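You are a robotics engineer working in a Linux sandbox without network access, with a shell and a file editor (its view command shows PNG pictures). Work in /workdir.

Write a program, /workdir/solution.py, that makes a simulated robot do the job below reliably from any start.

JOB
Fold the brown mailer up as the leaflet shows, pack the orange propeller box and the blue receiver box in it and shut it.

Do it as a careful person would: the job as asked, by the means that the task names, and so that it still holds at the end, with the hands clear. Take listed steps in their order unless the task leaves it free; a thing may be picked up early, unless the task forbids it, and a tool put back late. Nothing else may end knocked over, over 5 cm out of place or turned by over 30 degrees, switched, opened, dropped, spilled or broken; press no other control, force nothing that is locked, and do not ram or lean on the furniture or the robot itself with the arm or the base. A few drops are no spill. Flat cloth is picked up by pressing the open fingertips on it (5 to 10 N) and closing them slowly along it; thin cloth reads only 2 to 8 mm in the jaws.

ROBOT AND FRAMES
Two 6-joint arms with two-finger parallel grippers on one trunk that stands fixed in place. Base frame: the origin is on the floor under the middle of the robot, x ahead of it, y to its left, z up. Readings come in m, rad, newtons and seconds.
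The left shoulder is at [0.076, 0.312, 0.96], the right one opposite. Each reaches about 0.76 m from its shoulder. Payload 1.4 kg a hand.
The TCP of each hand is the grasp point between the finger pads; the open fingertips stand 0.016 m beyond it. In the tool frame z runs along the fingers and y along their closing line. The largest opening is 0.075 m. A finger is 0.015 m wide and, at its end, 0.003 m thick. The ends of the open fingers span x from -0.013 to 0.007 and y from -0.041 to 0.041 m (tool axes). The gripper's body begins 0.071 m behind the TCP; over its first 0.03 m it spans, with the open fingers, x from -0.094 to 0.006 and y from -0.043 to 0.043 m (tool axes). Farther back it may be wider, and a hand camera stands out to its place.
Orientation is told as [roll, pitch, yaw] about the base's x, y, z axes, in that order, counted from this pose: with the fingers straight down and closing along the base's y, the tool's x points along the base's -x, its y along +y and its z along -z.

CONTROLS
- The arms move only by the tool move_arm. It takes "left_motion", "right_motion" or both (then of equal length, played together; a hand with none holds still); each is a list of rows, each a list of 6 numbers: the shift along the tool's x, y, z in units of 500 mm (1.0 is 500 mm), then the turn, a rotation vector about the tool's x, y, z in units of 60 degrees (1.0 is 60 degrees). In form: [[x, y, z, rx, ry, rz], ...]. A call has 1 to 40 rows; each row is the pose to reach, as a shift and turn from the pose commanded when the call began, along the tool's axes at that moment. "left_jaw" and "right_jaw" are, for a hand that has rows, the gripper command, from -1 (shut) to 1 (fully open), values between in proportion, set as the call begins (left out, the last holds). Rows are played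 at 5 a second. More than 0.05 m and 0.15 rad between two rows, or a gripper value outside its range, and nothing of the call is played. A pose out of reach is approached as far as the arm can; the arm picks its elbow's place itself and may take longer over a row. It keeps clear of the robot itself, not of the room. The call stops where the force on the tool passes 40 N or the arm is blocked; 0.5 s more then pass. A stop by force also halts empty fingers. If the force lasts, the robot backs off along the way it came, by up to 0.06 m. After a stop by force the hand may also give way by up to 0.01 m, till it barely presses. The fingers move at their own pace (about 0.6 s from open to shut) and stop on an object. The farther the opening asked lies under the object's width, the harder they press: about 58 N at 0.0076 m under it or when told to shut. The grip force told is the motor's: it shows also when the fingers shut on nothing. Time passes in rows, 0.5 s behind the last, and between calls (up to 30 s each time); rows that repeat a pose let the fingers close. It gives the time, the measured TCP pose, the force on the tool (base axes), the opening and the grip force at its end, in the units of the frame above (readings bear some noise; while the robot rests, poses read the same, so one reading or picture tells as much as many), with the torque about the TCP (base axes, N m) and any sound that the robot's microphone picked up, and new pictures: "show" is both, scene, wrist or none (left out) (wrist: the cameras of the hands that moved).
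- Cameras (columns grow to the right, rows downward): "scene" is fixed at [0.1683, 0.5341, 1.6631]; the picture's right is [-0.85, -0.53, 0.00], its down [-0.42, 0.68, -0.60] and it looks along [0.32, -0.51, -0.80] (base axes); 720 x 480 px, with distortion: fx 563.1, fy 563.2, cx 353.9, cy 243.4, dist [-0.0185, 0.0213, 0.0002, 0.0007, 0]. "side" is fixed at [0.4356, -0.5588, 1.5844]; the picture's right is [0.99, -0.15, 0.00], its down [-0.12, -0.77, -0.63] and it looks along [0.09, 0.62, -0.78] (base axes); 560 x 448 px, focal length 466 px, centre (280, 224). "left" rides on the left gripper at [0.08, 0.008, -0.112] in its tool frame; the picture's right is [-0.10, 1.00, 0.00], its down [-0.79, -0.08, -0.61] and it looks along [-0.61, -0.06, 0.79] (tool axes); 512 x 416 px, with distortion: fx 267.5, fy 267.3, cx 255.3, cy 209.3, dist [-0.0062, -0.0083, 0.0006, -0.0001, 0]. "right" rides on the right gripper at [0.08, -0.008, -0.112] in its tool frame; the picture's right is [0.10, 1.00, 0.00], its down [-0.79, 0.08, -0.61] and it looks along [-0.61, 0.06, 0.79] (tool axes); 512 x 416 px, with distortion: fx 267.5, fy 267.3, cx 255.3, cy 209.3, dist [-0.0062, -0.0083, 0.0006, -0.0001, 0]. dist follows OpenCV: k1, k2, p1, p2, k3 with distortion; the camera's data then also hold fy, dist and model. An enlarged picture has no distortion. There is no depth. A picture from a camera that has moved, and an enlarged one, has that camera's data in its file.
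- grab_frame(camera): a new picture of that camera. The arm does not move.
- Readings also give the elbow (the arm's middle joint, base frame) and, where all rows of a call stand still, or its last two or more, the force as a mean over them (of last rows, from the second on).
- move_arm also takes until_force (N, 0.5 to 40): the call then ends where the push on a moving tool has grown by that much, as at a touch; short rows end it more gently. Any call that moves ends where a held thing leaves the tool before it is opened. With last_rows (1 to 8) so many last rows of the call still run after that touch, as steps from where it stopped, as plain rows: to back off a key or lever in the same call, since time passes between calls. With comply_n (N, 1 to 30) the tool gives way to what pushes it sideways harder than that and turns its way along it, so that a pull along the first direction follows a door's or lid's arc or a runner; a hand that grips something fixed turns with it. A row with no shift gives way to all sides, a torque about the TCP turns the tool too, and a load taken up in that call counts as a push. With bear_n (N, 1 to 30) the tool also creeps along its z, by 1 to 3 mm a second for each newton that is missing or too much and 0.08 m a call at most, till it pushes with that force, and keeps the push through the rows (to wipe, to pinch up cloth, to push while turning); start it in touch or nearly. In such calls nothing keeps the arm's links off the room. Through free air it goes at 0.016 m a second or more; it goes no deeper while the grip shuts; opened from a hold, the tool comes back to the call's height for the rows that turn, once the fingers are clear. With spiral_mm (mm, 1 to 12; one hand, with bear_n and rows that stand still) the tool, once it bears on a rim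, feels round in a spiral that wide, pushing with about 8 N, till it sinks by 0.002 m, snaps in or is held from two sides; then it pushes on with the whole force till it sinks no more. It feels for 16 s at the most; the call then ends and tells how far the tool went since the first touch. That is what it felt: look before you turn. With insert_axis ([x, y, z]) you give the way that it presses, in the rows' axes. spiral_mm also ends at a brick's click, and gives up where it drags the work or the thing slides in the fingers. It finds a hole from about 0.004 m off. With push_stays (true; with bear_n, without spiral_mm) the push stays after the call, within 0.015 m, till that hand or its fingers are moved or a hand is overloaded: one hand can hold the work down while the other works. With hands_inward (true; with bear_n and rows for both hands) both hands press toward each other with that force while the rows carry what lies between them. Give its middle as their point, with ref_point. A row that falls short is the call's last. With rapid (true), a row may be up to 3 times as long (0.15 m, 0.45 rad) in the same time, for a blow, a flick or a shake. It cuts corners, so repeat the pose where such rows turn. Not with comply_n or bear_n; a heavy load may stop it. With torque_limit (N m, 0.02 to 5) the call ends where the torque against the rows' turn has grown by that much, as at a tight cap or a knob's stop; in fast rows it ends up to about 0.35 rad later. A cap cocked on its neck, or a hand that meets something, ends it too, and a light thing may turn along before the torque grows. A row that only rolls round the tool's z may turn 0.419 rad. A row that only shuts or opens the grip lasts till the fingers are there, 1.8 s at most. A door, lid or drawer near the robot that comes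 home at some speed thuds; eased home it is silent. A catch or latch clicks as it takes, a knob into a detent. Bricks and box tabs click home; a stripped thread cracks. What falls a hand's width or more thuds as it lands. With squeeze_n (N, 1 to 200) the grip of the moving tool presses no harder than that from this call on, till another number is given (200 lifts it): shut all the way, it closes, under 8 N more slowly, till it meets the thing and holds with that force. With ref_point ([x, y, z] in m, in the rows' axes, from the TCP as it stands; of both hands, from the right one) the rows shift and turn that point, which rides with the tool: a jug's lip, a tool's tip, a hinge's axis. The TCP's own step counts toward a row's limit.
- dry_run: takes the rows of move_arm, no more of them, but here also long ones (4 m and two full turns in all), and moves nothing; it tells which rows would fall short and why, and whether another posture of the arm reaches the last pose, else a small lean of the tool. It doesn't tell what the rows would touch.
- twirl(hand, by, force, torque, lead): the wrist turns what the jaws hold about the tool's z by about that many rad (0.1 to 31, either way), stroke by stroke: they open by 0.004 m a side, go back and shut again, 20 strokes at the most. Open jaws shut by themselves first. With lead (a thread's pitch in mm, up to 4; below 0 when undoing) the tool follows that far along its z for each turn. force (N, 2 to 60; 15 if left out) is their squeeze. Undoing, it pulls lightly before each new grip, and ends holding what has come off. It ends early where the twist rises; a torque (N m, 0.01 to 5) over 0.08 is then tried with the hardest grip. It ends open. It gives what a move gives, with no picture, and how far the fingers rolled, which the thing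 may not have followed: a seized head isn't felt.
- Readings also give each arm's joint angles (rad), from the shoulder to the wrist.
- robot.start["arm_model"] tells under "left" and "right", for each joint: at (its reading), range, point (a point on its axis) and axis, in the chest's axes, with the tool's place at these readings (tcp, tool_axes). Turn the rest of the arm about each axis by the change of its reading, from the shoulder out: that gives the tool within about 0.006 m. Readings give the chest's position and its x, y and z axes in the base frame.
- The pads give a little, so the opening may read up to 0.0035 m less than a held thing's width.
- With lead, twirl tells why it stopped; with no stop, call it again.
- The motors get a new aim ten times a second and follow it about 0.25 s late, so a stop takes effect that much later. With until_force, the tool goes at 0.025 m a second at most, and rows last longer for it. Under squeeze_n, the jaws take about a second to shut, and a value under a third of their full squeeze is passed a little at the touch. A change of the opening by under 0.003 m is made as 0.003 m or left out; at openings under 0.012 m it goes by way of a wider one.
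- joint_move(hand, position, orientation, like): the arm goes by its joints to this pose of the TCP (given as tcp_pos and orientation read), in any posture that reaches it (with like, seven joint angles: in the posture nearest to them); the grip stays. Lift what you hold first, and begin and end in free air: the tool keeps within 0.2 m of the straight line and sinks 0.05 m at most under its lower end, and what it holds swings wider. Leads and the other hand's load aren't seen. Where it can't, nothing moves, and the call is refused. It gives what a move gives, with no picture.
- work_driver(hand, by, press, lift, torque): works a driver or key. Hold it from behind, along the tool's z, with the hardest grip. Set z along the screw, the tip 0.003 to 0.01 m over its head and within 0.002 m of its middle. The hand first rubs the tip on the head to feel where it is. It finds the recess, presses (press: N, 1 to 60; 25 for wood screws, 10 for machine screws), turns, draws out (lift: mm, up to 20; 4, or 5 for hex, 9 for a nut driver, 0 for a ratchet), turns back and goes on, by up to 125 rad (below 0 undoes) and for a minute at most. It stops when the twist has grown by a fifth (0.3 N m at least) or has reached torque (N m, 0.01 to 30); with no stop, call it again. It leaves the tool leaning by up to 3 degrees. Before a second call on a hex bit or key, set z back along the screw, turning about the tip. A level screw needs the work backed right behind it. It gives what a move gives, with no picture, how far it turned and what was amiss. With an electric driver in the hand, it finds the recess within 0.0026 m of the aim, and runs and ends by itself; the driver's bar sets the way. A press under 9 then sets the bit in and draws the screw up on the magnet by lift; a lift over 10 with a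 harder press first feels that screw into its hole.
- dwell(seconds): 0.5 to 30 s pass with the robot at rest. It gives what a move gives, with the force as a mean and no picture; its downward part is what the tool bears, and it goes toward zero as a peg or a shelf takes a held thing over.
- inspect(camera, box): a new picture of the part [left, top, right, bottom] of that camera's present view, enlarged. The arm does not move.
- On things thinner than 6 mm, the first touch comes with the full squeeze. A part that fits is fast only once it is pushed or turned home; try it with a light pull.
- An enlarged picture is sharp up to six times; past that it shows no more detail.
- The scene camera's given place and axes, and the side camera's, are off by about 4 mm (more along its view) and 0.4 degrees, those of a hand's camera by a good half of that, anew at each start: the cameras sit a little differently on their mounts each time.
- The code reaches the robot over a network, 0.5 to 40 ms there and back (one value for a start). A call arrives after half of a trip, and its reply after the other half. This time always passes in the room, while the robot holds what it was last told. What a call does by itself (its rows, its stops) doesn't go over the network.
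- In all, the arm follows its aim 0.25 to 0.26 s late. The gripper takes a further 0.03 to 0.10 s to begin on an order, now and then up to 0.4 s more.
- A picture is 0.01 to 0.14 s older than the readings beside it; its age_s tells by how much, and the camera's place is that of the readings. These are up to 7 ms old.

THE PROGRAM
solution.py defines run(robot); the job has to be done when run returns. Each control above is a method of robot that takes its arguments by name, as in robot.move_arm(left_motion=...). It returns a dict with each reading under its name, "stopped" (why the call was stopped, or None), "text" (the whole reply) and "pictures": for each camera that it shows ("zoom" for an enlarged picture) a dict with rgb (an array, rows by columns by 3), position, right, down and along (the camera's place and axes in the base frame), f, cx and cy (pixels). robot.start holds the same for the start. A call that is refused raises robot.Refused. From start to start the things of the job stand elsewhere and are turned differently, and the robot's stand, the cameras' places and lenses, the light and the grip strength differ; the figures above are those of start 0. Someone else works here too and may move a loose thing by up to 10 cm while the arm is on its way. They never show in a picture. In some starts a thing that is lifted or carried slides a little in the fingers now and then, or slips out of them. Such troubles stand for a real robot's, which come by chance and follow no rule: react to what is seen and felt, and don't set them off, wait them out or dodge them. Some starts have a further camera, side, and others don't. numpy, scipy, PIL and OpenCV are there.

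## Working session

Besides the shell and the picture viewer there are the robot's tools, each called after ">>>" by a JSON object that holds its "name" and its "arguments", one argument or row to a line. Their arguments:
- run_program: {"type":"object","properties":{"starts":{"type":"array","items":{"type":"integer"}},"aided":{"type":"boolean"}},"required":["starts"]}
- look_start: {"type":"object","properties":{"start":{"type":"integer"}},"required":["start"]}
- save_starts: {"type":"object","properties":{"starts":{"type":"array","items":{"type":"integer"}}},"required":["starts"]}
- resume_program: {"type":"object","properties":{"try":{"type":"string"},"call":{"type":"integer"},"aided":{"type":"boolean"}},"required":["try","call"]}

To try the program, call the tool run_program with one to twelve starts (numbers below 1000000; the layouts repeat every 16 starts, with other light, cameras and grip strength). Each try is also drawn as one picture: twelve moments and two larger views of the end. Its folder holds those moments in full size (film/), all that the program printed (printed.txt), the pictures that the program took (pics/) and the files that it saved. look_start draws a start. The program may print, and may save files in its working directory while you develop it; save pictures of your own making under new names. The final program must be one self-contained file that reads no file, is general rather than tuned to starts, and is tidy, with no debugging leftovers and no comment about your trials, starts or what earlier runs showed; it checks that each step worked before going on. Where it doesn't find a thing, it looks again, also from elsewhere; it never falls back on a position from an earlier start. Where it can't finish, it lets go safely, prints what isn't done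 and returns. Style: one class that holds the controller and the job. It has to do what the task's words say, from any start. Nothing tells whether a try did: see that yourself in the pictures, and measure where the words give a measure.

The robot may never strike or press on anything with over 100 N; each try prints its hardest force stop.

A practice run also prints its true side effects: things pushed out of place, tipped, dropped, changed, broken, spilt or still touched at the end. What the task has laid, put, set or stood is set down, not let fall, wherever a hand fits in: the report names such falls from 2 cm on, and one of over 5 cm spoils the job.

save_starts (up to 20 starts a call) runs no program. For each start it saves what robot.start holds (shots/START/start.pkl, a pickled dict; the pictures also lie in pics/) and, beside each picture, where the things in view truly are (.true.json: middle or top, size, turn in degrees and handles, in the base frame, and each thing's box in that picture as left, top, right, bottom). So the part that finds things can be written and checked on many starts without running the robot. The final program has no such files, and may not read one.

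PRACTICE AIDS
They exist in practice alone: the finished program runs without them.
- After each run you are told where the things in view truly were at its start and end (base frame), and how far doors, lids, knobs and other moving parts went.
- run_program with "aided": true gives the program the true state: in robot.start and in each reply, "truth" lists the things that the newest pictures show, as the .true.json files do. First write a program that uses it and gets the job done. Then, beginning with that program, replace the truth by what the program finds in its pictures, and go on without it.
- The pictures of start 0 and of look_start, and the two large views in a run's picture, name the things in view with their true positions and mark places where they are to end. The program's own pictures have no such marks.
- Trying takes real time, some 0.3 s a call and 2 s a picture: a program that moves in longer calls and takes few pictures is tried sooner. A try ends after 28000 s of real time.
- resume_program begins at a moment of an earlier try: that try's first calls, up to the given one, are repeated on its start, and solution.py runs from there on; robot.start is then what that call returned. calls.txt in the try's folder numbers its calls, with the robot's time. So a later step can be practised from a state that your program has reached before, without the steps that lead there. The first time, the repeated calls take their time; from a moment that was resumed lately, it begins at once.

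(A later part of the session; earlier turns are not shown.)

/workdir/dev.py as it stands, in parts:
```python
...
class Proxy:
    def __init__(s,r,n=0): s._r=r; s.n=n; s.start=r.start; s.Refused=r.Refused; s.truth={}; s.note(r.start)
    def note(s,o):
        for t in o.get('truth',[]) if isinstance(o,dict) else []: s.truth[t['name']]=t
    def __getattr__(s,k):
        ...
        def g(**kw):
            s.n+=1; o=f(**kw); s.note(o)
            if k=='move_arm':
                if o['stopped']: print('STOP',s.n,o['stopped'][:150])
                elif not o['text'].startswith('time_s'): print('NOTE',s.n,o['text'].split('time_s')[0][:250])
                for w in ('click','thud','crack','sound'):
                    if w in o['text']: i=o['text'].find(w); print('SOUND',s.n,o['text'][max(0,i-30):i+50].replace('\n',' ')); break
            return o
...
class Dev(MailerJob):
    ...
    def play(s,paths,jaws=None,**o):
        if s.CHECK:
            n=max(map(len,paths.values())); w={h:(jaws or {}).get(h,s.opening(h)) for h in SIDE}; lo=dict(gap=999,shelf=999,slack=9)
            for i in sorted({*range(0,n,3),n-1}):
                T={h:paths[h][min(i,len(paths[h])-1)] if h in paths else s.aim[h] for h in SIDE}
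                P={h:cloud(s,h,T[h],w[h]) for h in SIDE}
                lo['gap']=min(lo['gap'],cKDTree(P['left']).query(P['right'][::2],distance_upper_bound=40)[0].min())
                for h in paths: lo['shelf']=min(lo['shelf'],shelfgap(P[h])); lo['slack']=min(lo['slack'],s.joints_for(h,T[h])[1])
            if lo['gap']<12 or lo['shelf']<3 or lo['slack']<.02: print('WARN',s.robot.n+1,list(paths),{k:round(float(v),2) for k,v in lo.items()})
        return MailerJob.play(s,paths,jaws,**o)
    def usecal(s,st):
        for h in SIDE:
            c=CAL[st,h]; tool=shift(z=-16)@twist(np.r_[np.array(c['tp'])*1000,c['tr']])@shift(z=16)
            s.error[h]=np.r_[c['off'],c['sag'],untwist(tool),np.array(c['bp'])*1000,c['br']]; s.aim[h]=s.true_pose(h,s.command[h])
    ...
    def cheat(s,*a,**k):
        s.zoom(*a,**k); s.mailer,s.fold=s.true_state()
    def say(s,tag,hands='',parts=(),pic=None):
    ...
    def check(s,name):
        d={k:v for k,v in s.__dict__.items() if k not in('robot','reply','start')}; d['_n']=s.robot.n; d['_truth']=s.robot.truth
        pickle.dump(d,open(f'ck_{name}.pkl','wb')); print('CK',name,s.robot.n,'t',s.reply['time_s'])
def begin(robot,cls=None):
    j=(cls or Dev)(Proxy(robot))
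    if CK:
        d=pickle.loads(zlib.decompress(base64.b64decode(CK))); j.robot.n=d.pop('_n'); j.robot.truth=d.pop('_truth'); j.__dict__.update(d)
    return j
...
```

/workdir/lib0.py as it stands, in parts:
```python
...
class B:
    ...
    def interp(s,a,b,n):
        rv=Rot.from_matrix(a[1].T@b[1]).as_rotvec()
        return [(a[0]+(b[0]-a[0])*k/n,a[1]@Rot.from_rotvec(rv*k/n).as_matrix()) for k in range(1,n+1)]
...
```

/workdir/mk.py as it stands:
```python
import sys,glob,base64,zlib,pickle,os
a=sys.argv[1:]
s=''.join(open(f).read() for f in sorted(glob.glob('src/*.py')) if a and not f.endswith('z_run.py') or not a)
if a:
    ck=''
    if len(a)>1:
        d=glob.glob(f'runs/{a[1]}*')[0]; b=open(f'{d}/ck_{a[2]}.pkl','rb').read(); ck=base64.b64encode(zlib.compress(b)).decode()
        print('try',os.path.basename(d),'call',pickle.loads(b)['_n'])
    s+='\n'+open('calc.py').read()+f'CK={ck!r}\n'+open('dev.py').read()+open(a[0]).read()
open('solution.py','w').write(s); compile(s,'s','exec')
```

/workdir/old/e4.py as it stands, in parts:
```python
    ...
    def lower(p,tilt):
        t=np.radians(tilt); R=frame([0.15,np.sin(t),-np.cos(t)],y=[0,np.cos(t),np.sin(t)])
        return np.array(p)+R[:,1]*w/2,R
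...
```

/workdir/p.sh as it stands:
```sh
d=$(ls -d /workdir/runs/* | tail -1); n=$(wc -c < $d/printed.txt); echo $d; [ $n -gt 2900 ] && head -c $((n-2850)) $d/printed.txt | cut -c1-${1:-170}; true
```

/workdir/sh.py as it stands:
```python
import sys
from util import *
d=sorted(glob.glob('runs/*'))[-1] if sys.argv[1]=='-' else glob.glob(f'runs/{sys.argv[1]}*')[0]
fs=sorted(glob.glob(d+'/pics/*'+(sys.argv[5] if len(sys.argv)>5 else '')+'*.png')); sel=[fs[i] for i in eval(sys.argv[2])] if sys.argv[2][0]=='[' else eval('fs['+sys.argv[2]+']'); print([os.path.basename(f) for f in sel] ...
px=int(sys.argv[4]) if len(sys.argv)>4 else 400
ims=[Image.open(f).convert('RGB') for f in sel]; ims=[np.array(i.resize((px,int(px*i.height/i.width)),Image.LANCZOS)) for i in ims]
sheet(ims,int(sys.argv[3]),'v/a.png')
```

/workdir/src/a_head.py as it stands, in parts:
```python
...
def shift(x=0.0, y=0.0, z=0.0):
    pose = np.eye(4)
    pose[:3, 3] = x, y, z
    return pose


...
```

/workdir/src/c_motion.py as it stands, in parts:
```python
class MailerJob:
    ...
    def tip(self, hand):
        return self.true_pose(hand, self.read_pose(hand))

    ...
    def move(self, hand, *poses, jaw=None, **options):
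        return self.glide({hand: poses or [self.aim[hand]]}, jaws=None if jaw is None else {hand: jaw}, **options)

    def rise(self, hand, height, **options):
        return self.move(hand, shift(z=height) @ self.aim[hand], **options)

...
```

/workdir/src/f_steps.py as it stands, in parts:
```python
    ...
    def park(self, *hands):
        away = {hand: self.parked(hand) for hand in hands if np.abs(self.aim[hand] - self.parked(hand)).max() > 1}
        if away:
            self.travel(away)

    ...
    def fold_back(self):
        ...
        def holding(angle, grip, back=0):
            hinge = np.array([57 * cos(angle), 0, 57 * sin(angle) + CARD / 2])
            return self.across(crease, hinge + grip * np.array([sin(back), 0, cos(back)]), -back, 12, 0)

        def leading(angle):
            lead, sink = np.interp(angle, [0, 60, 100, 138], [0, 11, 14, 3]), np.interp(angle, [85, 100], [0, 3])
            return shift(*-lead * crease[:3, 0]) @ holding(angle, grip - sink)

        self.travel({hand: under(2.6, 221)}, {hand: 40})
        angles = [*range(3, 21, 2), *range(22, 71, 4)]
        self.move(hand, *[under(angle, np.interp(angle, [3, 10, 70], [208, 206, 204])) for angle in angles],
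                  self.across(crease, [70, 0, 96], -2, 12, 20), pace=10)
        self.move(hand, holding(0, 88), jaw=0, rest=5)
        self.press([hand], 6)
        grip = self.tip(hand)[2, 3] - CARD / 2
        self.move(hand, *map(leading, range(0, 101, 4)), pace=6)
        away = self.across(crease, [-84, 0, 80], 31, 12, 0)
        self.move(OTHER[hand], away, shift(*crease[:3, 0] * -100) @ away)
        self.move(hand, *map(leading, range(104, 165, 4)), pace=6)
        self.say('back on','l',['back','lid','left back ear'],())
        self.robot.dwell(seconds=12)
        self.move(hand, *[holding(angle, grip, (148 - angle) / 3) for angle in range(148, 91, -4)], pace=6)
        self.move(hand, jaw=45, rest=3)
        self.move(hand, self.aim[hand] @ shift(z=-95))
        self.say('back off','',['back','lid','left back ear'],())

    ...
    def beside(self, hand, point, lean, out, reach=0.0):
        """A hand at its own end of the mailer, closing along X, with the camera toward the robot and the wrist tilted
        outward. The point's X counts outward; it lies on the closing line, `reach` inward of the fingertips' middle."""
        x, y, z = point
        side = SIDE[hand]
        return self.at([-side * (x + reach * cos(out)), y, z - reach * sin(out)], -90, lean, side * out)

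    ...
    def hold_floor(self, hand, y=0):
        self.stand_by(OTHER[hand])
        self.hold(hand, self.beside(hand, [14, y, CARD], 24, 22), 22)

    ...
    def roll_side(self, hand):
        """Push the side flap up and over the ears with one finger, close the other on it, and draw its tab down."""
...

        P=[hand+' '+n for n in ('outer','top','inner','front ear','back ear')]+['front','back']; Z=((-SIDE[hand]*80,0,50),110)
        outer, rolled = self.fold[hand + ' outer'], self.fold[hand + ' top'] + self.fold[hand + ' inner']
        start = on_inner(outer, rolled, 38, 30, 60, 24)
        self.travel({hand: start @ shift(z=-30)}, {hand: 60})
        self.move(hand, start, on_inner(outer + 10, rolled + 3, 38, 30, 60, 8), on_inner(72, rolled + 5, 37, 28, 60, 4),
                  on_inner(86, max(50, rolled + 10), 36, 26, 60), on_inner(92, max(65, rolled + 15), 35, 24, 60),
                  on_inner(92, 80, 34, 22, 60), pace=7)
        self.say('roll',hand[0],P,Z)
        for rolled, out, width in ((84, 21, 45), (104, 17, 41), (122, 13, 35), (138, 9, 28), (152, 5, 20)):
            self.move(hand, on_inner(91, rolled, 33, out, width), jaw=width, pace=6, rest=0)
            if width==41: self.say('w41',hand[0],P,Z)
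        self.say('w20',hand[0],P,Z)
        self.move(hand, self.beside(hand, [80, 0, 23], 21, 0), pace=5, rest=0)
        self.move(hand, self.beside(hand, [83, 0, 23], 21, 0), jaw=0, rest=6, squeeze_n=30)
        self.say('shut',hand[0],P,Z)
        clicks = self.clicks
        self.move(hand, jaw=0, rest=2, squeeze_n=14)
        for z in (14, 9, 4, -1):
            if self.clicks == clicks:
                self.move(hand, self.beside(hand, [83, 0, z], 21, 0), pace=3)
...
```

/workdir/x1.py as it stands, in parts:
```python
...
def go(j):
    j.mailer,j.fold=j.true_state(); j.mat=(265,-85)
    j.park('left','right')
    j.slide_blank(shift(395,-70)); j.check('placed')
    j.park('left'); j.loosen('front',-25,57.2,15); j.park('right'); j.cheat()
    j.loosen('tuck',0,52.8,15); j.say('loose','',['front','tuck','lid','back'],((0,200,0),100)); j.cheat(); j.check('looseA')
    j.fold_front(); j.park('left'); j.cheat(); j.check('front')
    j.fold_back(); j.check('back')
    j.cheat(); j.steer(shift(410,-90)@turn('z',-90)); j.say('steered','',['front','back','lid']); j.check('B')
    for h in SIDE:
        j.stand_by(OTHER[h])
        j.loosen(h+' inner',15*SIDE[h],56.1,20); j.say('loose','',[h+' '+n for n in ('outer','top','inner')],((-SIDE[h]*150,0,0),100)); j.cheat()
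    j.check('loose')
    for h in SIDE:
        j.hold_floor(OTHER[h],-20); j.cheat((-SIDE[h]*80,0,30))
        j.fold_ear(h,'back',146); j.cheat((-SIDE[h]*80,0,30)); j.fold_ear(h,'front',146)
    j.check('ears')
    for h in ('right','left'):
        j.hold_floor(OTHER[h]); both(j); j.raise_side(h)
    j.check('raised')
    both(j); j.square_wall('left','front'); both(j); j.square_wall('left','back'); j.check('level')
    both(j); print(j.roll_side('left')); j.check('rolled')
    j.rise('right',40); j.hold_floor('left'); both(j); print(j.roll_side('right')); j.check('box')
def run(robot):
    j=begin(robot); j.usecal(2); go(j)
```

```bash
cd /workdir; sed -n 74,110p runs/056_start2/calls.txt | tr '\n' ';'; python - <<'E'
s=open('dev.py').read()
s=s.replace("""            s.n+=1; o=f(**kw); s.note(o)
""","""            if k=='move_arm' and getattr(s,'dry',0):
                t=s._r.dry_run(**{a:b for a,b in kw.items() if a.endswith('motion')})['text']; s.n+=1
                if 'short' in t and 'no row' not in t.lower(): print('DRY',s.n,t[:420])
            s.n+=1; o=f(**kw); s.note(o)
""").replace("def __init__(s,r,n=0): s._r=r;","def __init__(s,r,n=0): s.dry=0; s._r=r;")
s=s.replace("        return MailerJob.play(s,paths,jaws,**o)\n","""        r=MailerJob.play(s,paths,jaws,**o)
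        for h in paths:
            e=s.tip(h)[:3,3]-s.aim[h][:3,3]
            if np.linalg.norm(e)>20 and len(paths[h])>1 and paths[h][-1] is paths[h][-2]: print('FAR',s.robot.n,h,e,np.round(s.reply[h+'_force']))
        return r
""")
open('dev.py','w').write(s)
E
cat > x3.py <<'E'
def go(j):
    j.robot.dry=1; j.fold_back()
def run(robot): go(begin(robot))
E
python mk.py x3.py 056 front
```

```text
74 139.2 s move_arm;75 139.2 s inspect;76 141.2 s move_arm;77 141.9 s move_arm;78 142.6 s move_arm;79 143.4 s move_arm;80 144.1 s move_arm;81 144.8 s move_arm;82 145.6 s move_arm;83 149.6 s move_arm;84 158.1 s move_arm;85 159.7 s move_arm;86 161.4 s move_arm;87 162.1 s move_arm;88 162.9 s move_arm;89 163.6 s move_arm;90 164.3 s move_arm;91 165.1 s move_arm;92 165.8 s move_arm;93 166.6 s move_arm;94 167.3 s move_arm;95 168.0 s move_arm;96 168.8 s move_arm;97 169.5 s move_arm;98 170.2 s move_arm;99 170.9 s move_arm;100 176.9 s move_arm;101 177.7 s move_arm;102 178.6 s move_arm;103 178.7 s inspect;104 191.2 s dwell;105 195.6 s move_arm;106 197.1 s move_arm;107 199.0 s move_arm;108 199.0 s inspect;109 199.1 s inspect;110 202.5 s move_arm;try 056_start2 call 75
```

>>> {"name": "resume_program", "arguments": {
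  "try": "056_start2",
  "call": 75,
  "aided": true
}}

```text
start 2: the program ran to its end; ended at 204 s after 61 calls; force stops 0; side effects: none; picture: runs/057_start2/film.png
truly, at the start (base frame, m): brown mailer middle [0.392, -0.06, 0.741], turned -84.0 degrees; orange propeller box middle [0.579, 0.179, 0.748], turned 143.0 degrees; brown mailer inside top [0.396, -0.06, 0.742], turned -84.0 degrees; blue receiver box middle [0.53, -0.328, 0.748], turned -76.0 degrees; arm middle [0.406, 0.555, 0.763], turned -140.0 degrees; gold thumb nut middle [0.459, 0.546, 0.768], turned -90.0 degrees; top deck middle [0.459, 0.6, 0.766], turned -90.0 degrees; carbon bottom plate middle [0.459, 0.6, 0.754], turned -90.0 degrees; scrap tray middle [0.469, 0.345, 0.755], turned -90.0 degrees; arm middle [0.512, 0.555, 0.763], turned -40.0 degrees; arm middle [0.406, 0.645, 0.763], turned 140.0 degrees; gold thumb nut middle [0.459, 0.654, 0.768], turned -90.0 degrees; quadcopter motor middle [0.334, -0.57, 0.754], turned 30.0 degrees; quadcopter motor middle [0.334, -0.635, 0.754], turned -50.0 degrees; yellow flight battery middle [0.409, -0.565, 0.75], turned -78.0 degrees; arm middle [0.512, 0.645, 0.763], turned 40.0 degrees
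truly, at the end (base frame, m): brown mailer middle [0.39, -0.076, 0.741], turned -5.0 degrees; orange propeller box middle [0.579, 0.179, 0.748], turned 143.0 degrees; brown mailer inside top [0.391, -0.072, 0.742], turned -5.0 degrees; blue receiver box middle [0.53, -0.328, 0.748], turned -76.0 degrees; brown mailer tuck flap middle [0.4, 0.026, 0.911], turned to 9.7 degrees (shut 90.0, open 0.0); brown mailer front wall middle [0.386, -0.127, 0.769], turned to 89.9 degrees (shut 90.0, open 0.0); brown mailer lid middle [0.397, -0.004, 0.842], turned to -28.3 degrees (shut 90.0, open 0.0); brown mailer right front ear middle [0.488, -0.146, 0.768], turned to -25.0 degrees (shut 90.0, open 0.0); brown mailer left front ear middle [0.282, -0.127, 0.768], turned to -25.0 degrees (shut 90.0, open 0.0); brown mailer left lid wing middle [0.299, 0.006, 0.843], turned to 0.2 degrees (shut 90.0, open 0.0); brown mailer right lid wing middle [0.496, -0.013, 0.843], turned to 0.1 degrees (shut 90.0, open 0.0); brown mailer back wall middle [0.395, -0.026, 0.77], turned to 91.1 degrees (shut 90.0, open 0.0); brown mailer right outer wall middle [0.504, -0.087, 0.741], turned to 0.1 degrees (shut 90.0, open 0.0); brown mailer left outer wall middle [0.277, -0.066, 0.741], turned to 0.3 degrees (shut 90.0, open 0.0); brown mailer right wall top middle [0.535, -0.09, 0.741], turned to 0.1 degrees (shut 90.0, open 0.0); brown mailer left wall top middle [0.246, -0.063, 0.741], turned to -0.0 degrees (shut 90.0, open 0.0)
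truly, parts that move: brown mailer right inner wall turns from 90 (shut) to 0 (open) degrees: -0 at the start, -0 to 0.2 on the way, 0.1 at the end; brown mailer right front ear turns from 90 (shut) to 0 (open) degrees: -0 at the start, -47.8 to 0.1 on the way, -25 at the end; brown mailer right wall top turns from 90 (shut) to 0 (open) degrees: -0 at the start, -0.1 to 0.1 on the way, 0.1 at the end; brown mailer right outer wall turns from 90 (shut) to 0 (open) degrees: -0 at the start, -0 to 0.1 on the way, 0.1 at the end; brown mailer left inner wall turns from 90 (shut) to 0 (open) degrees: -0 at the start, -0 to -0 on the way, -0 at the end; brown mailer right back ear turns from 90 (shut) to 0 (open) degrees: 0 at the start, -54.5 to 0.1 on the way, -28.5 at the end; brown mailer left wall top turns from 90 (shut) to 0 (open) degrees: -0 at the start, -0 to -0 on the way, -0 at the end; brown mailer left back ear turns from 90 (shut) to 0 (open) degrees: 0 at the start, -54.5 to 0.2 on the way, -28.5 at the end
DRY 124 right hand would fall short: row 1, 2, 3, 4 (row 1: the arm would meet the other arm; short by 0.004 m and 0.0 rad; another posture of the arm reaches the last pose)
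128 back on l [ -1.1  -1.7 102. ] e [-1.1  5.1 12.9] F [-0.  2. 16.] w 1.1 [150.6, -60.1, -15.5] [ 1. -3.] -1 0
136 back off [91.1, -28.3, -28.5] [-0.  1.] 0 0
```

```bash
cd /workdir; python - <<'E'
s=open('dev.py').read()
s=s.replace("distance_upper_bound=40","distance_upper_bound=60").replace("            if lo['gap']<12 or","            s.robot.dry=lo['gap']<45 and lo['gap']\n            if lo['gap']<12 or").replace("print('DRY',s.n,t[:420])","print('DRY',s.n,'gap',round(s.dry),t[:150])")
open('dev.py','w').write(s)
s=open('src/f_steps.py').read()
s=s.replace("@ holding(angle, grip - sink)","@ holding(angle, grip - sink, np.interp(angle, [50, 90, 104, 130], [0, 14, 14, 0]))")
s=s.replace("range(0, 101, 4)), pace=6)","range(0, 97, 4)), pace=6)").replace("range(104, 165, 4)","range(100, 163, 4)")
open('src/f_steps.py','w').write(s)
s=open('x1.py').read()
a=s.index("    j.mailer,j.fold=j.true"); b=s.index("    j.fold_back()")
open('/workdir/x3.py','w').write((s[:a]+s[b:]).replace("j.usecal(2); ",""))
E
python mk.py x3.py 056 front
```

```text
try 056_start2 call 75
```

>>> {"name": "resume_program", "arguments": {
  "try": "056_start2",
  "call": 75,
  "aided": true
}}

```text
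start 2: the program ran to its end; ended at 558 s after 275 calls; force stops 0; side effects: spares mailer is still touched; spares mailer left inner is still touched; picture: runs/058_start2/film.png
truly, at the start (base frame, m): brown mailer middle [0.392, -0.06, 0.741], turned -84.0 degrees; orange propeller box middle [0.579, 0.179, 0.748], turned 143.0 degrees; brown mailer inside top [0.396, -0.06, 0.742], turned -84.0 degrees; blue receiver box middle [0.53, -0.328, 0.748], turned -76.0 degrees; arm middle [0.406, 0.555, 0.763], turned -140.0 degrees; gold thumb nut middle [0.459, 0.546, 0.768], turned -90.0 degrees; top deck middle [0.459, 0.6, 0.766], turned -90.0 degrees; carbon bottom plate middle [0.459, 0.6, 0.754], turned -90.0 degrees; scrap tray middle [0.469, 0.345, 0.755], turned -90.0 degrees; arm middle [0.512, 0.555, 0.763], turned -40.0 degrees; arm middle [0.406, 0.645, 0.763], turned 140.0 degrees; gold thumb nut middle [0.459, 0.654, 0.768], turned -90.0 degrees; quadcopter motor middle [0.334, -0.57, 0.754], turned 30.0 degrees; quadcopter motor middle [0.334, -0.635, 0.754], turned -50.0 degrees; yellow flight battery middle [0.409, -0.565, 0.75], turned -78.0 degrees; arm middle [0.512, 0.645, 0.763], turned 40.0 degrees
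truly, at the end (base frame, m): brown mailer middle [0.452, -0.102, 0.741], turned -82.0 degrees; orange propeller box middle [0.579, 0.179, 0.748], turned 143.0 degrees; brown mailer inside top [0.456, -0.101, 0.742], turned -82.0 degrees; blue receiver box middle [0.465, -0.389, 0.748], turned -78.0 degrees; brown mailer right wall top middle [0.463, -0.185, 0.798], turned to 87.7 degrees (shut 90.0, open 0.0); brown mailer front wall middle [0.401, -0.109, 0.769], turned to 90.0 degrees (shut 90.0, open 0.0); brown mailer back wall middle [0.503, -0.095, 0.77], turned to 87.8 degrees (shut 90.0, open 0.0); brown mailer left front ear middle [0.412, -0.022, 0.768], turned to 86.8 degrees (shut 90.0, open 0.0); brown mailer right inner wall middle [0.463, -0.182, 0.77], turned to 91.6 degrees (shut 90.0, open 0.0); brown mailer left back ear middle [0.47, -0.013, 0.769], turned to 84.8 degrees (shut 90.0, open 0.0); brown mailer right outer wall middle [0.464, -0.187, 0.77], turned to 89.5 degrees (shut 90.0, open 0.0); brown mailer right lid wing middle [0.544, -0.189, 0.842], turned to 0.1 degrees (shut 90.0, open 0.0); brown mailer right back ear middle [0.493, -0.18, 0.769], turned to 89.4 degrees (shut 90.0, open 0.0); brown mailer right front ear middle [0.435, -0.189, 0.768], turned to 89.4 degrees (shut 90.0, open 0.0); brown mailer left inner wall middle [0.438, -0.007, 0.795], turned to 56.5 degrees (shut 90.0, open 0.0); brown mailer left outer wall middle [0.437, 0.002, 0.762], turned to 47.3 degrees (shut 90.0, open 0.0)
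truly, parts that move: brown mailer front wall turns from 90 (shut) to 0 (open) degrees: 92.2 at the start, 77.9 to 95.5 on the way, 90 at the end; brown mailer left front ear turns from 90 (shut) to 0 (open) degrees: -25.1 at the start, -25.1 to 147.5 on the way, 86.8 at the end; brown mailer right front ear turns from 90 (shut) to 0 (open) degrees: -25.1 at the start, -25.1 to 146.7 on the way, 89.4 at the end; brown mailer left outer wall turns from 90 (shut) to 0 (open) degrees: 0 at the start, -0.2 to 93.5 on the way, 47.3 at the end; brown mailer back wall turns from 90 (shut) to 0 (open) degrees: 0 at the start, 0 to 154.3 on the way, 87.8 at the end; brown mailer left wall top turns from 90 (shut) to 0 (open) degrees: -0 at the start, -0.9 to 101.9 on the way, 60.9 at the end; brown mailer right outer wall turns from 90 (shut) to 0 (open) degrees: 0 at the start, -0.2 to 93.4 on the way, 89.5 at the end; brown mailer left back ear turns from 90 (shut) to 0 (open) degrees: 0.2 at the start, -31.8 to 144 on the way, 84.8 at the end
, 5.2] [2. 1.] 0 0
234 raised r [133.3 -34.6 111.3] e [-0.1 -0.3  0.3] F [-0.  0. -1.] w 40.3 [36.4, 39.3, 8.0, 86.2, 88.7, 78.0, 73.0] [2. 2.] 0 0
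250 up l [-87.6  -6.7  54.1] e [-5.4  0.2 -0.7] F [-2.  0. -2.] w 1.5 [93.4, 0.5, 1.7, 105.8, 100.9, 78.2, 73.0] [-4.  4.] 0 0
253 bent l [-136.8   -5.2   32.7] e [-1.8  1.7  4.5] F [-1. -0.  5.] w 7.2 [34.1, 74.7, 2.7] [-4.  4.] 0 0
256 raised l [-135.2  -35.6  109.6] e [-1.8 -1.4 -1.5] F [ 0. -1. -1.] w 40.3 [36.2, 36.6, 13.0, 86.8, 84.7, 78.1, 73.0] [-4.  4.] 0 0
CK raised 256 t 468.8
271 levelled [87.1, 84.7, 91.0, 73.0] [-1.  0.] 0 0
281 levelled [87.1, 84.7, 90.9, 85.9] [0. 0.] 0 0
CK level 281 t 495.9
286 roll l [-75.   -0.1  57.2] e [-0.9 -0.1  2.1] F [-1. -0.  1.] w 59.7 [90.3, 59.2, 21.3, 89.8, 89.8, 90.6, 85.1] [0. 1.] 0 0
289 w41 l [-69.4  -0.2  48.7] e [-1.8 -0.2  3. ] F [1. 1. 1.] w 40.7 [90.4, 75.4, 27.2, 90.0, 90.0, 90.6, 85.1] [0. 1.] 0 0
293 w20 l [-78.3   0.4  31. ] e [-4.8  0.4  2.7] F [-1.  2.  3.] w 19.4 [90.4, 101.4, 54.0, 90.0, 90.0, 90.6, 85.5] [0. 1.] 0 0
298 shut l [-82.2   0.5  26. ] e [0.8 0.5 3. ] F [-1.  1.  6.] w 12.2 [90.4, 82.2, 86.9, 90.0, 90.0, 90.6, 85.6] [0. 1.] 0 0
303 z14 l [-83.    0.8  24.4] e [ 0.   0.8 10.4] F [-4. -3. 15.] w 11.8 [90.4, 80.8, 88.9] [0. 1.] 0 0
306 z9 l [-83.3   0.3  23.2] e [-0.3  0.3 14.2] F [-2. -2. 21.] w 11.8 [90.4, 80.3, 89.6] [0. 1.] 0 0
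309 z4 l [-83.9   1.   20.8] e [-0.9  1.  16.8] F [-5. -5. 27.] w 12.2 [90.4, 79.8, 90.3] [0. 1.] 0 0
312 z-1 l [-84.5   1.3  17.4] e [-1.5  1.3 18.4] F [-5. -5. 27.] w 12.2 [90.4, 79.3, 91.1] [0. 1.] 0 0
317 off l [-83.6  -0.1  90.4] e [ 0.9 -1.4  0.9] F [ 5.  3. -1.] w 30.0 [50.7, 55.8, 51.9, 87.5, 84.7, 90.5, 85.6] [0. 1.] 0 0
False
CK rolled 317 t 523.4
334 roll r [74.2  0.2 55.9] e [0.  0.2 0.8] F [1. 0. 1.] w 59.7 [90.4, 71.2, 14.5, 90.0, 90.0, 90.0, 84.8] [0. 0.] 0 0
337 w41 r [69.6  0.9 46.9] e [2.1 0.9 1.3] F [1. 2. 0.] w 40.7 [90.4, 91.2, 16.8, 90.0, 90.1, 90.0, 84.9] [0. 0.] 0 0
341 w20 r [78.3  2.  30.8] e [4.8 2.  2.5] F [ 2. -1.  2.] w 18.2 [90.4, 100.0, 58.7, 90.0, 90.0, 90.0, 85.2] [0. 0.] 0 0
344 shut r [84.9  2.4 25.5] e [1.9 2.4 2.5] F [1. 1. 4.] w 6.1 [90.1, 75.9, 104.4, 89.6, 89.6, 90.0, 85.3] [0. 0.] 0 0
SOUND 346 -0.0008, 0.0002, 1.0]] heard: click
347 z14 r [84.8  1.7 22.3] e [1.8 1.7 8.3] F [ 1. -7. 20.] w 6.1 [90.3, 88.2, 92.2] [0. 0.] 0 0
350 off r [86.1  1.1 93.9] e [ 1.3 -0.6 -0.4] F [-0.  0. -1.] w 30.0 [89.5, 87.7, 91.6, 89.4, 89.4, 90.0, 87.8] [1. 1.] 0 0
True
CK box 350 t 557.5
```

```bash
cd /workdir; sh p.sh
```

```text
/workdir/runs/058_start2
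101 back on l [ -0.7  -5.  105.5] e [-0.7  0.6 11.4] F [-3.  2. 12.] w 1.1 [148.2, -58.6, -10.9] [  1. -10.] 0 0
106 back off [88.3, -21.4, -15.1] [-1. -2.] 0 0
CK back 106 t 202.1
122 steered [89.6, 83.6, -25.5] [0. 0.] 0 0
CK B 122 t 239.4
146 loose [-0.1, 0.8, 13.1] [0. 0.] 0 0
165 loose [0.0, 1.1, 4.1] [0. 0.] 0 0
CK loose 166 t 299.2
177 ear off [73.4, 84.7] [-2.  1.] 0 0
183 ear off [83.6, 86.9] [1. 3.] -1 0
```

```bash
cd /workdir; python - <<'E'
s=open('src/f_steps.py').read()
a=s.index("        self.say('w20',hand[0],P,Z)")
s=s[:a]+'''        self.move(hand, self.beside(hand, [79, 0, 13], 21, 0), pace=6, rest=0)
        self.move(hand, self.beside(hand, [83, 0, 17], 21, 0), jaw=0, rest=6, squeeze_n=40)
        self.say('shut',hand[0],P,Z)
        clicks, height = self.clicks, self.tip(hand)[2, 3]
        self.move(hand, jaw=0, rest=2, squeeze_n=14)
        for sink in (7, 11, 15, 18):
            if self.clicks == clicks:
                self.move(hand, self.beside(hand, [83, 0, height - sink], 21, 0), pace=3)
                self.say('z%d'%sink,hand[0],P[:3],Z)
        self.move(hand, shift(z=2) @ self.tip(hand), jaw=30, rest=3, squeeze_n=200)
        self.rise(hand, 70)
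        self.say('off',hand[0],P,Z)
        return self.clicks > clicks
'''
s=s.replace("            if width==41: self.say('w41',hand[0],P,Z)\n","").replace("        self.say('roll',hand[0],P,Z)\n","")
open('src/f_steps.py','w').write(s)
E
cat > x3.py <<'E'
def both(j): j.cheat((110,0,30)); j.cheat((-110,0,30))
def go(j):
    both(j); print(j.roll_side('left')); j.check('rolled')
    j.rise('right',40); j.hold_floor('left'); both(j); print(j.roll_side('right')); j.rise('left',70); j.park('left','right'); j.cheat(); j.check('box')
    j.robot.grab_frame(camera='scene')
def run(robot): go(begin(robot))
E
python mk.py x3.py 058 level
```

```text
try 058_start2 call 281
```

>>> {"name": "resume_program", "arguments": {
  "try": "058_start2",
  "call": 281,
  "aided": true
}}

```text
start 2: the program ran to its end; ended at 565 s after 66 calls; force stops 0; side effects: none; picture: runs/059_start2/film.png
truly, at the start (base frame, m): brown mailer middle [0.392, -0.06, 0.741], turned -84.0 degrees; orange propeller box middle [0.579, 0.179, 0.748], turned 143.0 degrees; brown mailer inside top [0.396, -0.06, 0.742], turned -84.0 degrees; blue receiver box middle [0.53, -0.328, 0.748], turned -76.0 degrees; arm middle [0.406, 0.555, 0.763], turned -140.0 degrees; gold thumb nut middle [0.459, 0.546, 0.768], turned -90.0 degrees; top deck middle [0.459, 0.6, 0.766], turned -90.0 degrees; carbon bottom plate middle [0.459, 0.6, 0.754], turned -90.0 degrees; scrap tray middle [0.469, 0.345, 0.755], turned -90.0 degrees; arm middle [0.512, 0.555, 0.763], turned -40.0 degrees; arm middle [0.406, 0.645, 0.763], turned 140.0 degrees; gold thumb nut middle [0.459, 0.654, 0.768], turned -90.0 degrees; quadcopter motor middle [0.334, -0.57, 0.754], turned 30.0 degrees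; quadcopter motor middle [0.334, -0.635, 0.754], turned -50.0 degrees; yellow flight battery middle [0.409, -0.565, 0.75], turned -78.0 degrees; arm middle [0.512, 0.645, 0.763], turned 40.0 degrees
truly, at the end (base frame, m): brown mailer middle [0.451, -0.101, 0.741], turned -82.0 degrees; orange propeller box middle [0.579, 0.179, 0.748], turned 143.0 degrees; brown mailer inside top [0.455, -0.1, 0.742], turned -82.0 degrees; blue receiver box middle [0.465, -0.389, 0.748], turned -78.0 degrees; scrap tray middle [0.469, 0.345, 0.755], turned -90.0 degrees; brown mailer right front ear middle [0.434, -0.188, 0.768], turned to 89.4 degrees (shut 90.0, open 0.0); brown mailer right wall top middle [0.463, -0.184, 0.798], turned to 87.1 degrees (shut 90.0, open 0.0); brown mailer right outer wall middle [0.463, -0.186, 0.77], turned to 89.5 degrees (shut 90.0, open 0.0); brown mailer right inner wall middle [0.462, -0.181, 0.77], turned to 92.2 degrees (shut 90.0, open 0.0); arm middle [0.406, 0.555, 0.763], turned -140.0 degrees; brown mailer front wall middle [0.401, -0.108, 0.769], turned to 90.5 degrees (shut 90.0, open 0.0); brown mailer right back ear middle [0.492, -0.18, 0.768], turned to 89.4 degrees (shut 90.0, open 0.0); brown mailer right lid wing middle [0.541, -0.188, 0.843], turned to 0.1 degrees (shut 90.0, open 0.0); quadcopter motor middle [0.334, -0.57, 0.754], turned 30.0 degrees; gold thumb nut middle [0.459, 0.546, 0.768], turned -90.0 degrees; yellow flight battery middle [0.409, -0.565, 0.75], turned -78.0 degrees
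truly, parts that move: brown mailer front wall turns from 90 (shut) to 0 (open) degrees: 92.2 at the start, 77.9 to 95.5 on the way, 90.5 at the end; brown mailer left front ear turns from 90 (shut) to 0 (open) degrees: -25.1 at the start, -25.1 to 147.5 on the way, 89.4 at the end; brown mailer right front ear turns from 90 (shut) to 0 (open) degrees: -25.1 at the start, -25.1 to 146.7 on the way, 89.4 at the end; brown mailer left outer wall turns from 90 (shut) to 0 (open) degrees: 0 at the start, -0.2 to 93.5 on the way, 89.5 at the end; brown mailer back wall turns from 90 (shut) to 0 (open) degrees: 0 at the start, 0 to 154.3 on the way, 89.1 at the end; brown mailer left wall top turns from 90 (shut) to 0 (open) degrees: -0 at the start, -0.9 to 101.5 on the way, 92.5 at the end; brown mailer right outer wall turns from 90 (shut) to 0 (open) degrees: 0 at the start, -0.2 to 93.4 on the way, 89.5 at the end; brown mailer left back ear turns from 90 (shut) to 0 (open) degrees: 0.2 at the start, -31.8 to 144 on the way, 90.1 at the end
295 shut l [-85.5   1.1  18.8] e [-2.5  1.1  1.8] F [1. 1. 4.] w 5.7 [89.7, 80.4, 100.1, 89.5, 89.4, 90.5, 85.7] [0. 1.] 0 0
300 z7 l [-85.7   0.8  17.8] e [-2.7  0.8  6. ] F [-1.  0. 10.] w 6.1 [89.8, 80.4, 100.0] [0. 1.] 0 0
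303 z11 l [-86.1   1.2  16.7] e [-3.1  1.2  8.9] F [-1.  0. 15.] w 6.1 [90.0, 81.1, 99.3] [0. 1.] 0 0
SOUND 305 , [-0.0005, 0.0, 1.0]] heard: click
306 z15 l [-86.2   1.   15.1] e [-3.2  1.  11.3] F [-3. -3. 18.] w 6.1 [90.3, 88.0, 92.5] [0. 1.] 0 0
311 off l [-88.2   0.5  85.3] e [-2.  -0.5 -1.8] F [-0. -1. -0.] w 30.0 [89.5, 87.5, 91.7, 89.4, 89.4, 90.5, 87.9] [0. 1.] 0 0
True
CK rolled 311 t 522.4
335 shut r [84.8  3.2 20.3] e [1.8 3.2 3.3] F [1. 2. 7.] w 5.7 [90.3, 79.0, 101.4, 89.7, 89.8, 90.5, 88.5] [0. 0.] 0 0
338 z7 r [85.3  3.2 19. ] e [2.3 3.2 5.7] F [-1. -2. 15.] w 6.1 [90.3, 79.3, 101.1] [0. 0.] 0 0
SOUND 339 -0.0006, 0.0002, 1.0]] heard: click
340 z11 r [85.3  3.1 17.8] e [2.3 3.1 8.5] F [ 1. -4. 16.] w 6.1 [90.3, 87.4, 93.1] [0. 0.] 0 0
343 off r [86.   2.9 89.4] e [ 0.7 -0.2 -0.4] F [-0.  0. -2.] w 30.0 [89.5, 87.1, 92.2, 89.4, 89.4, 90.5, 88.8] [1. 1.] 0 0
True
CK box 346 t 565.1
```

```bash
cd /workdir; python sh.py - '-2:' 2 640
```

```text
['392_zoom.png', '393_scene.png']
```

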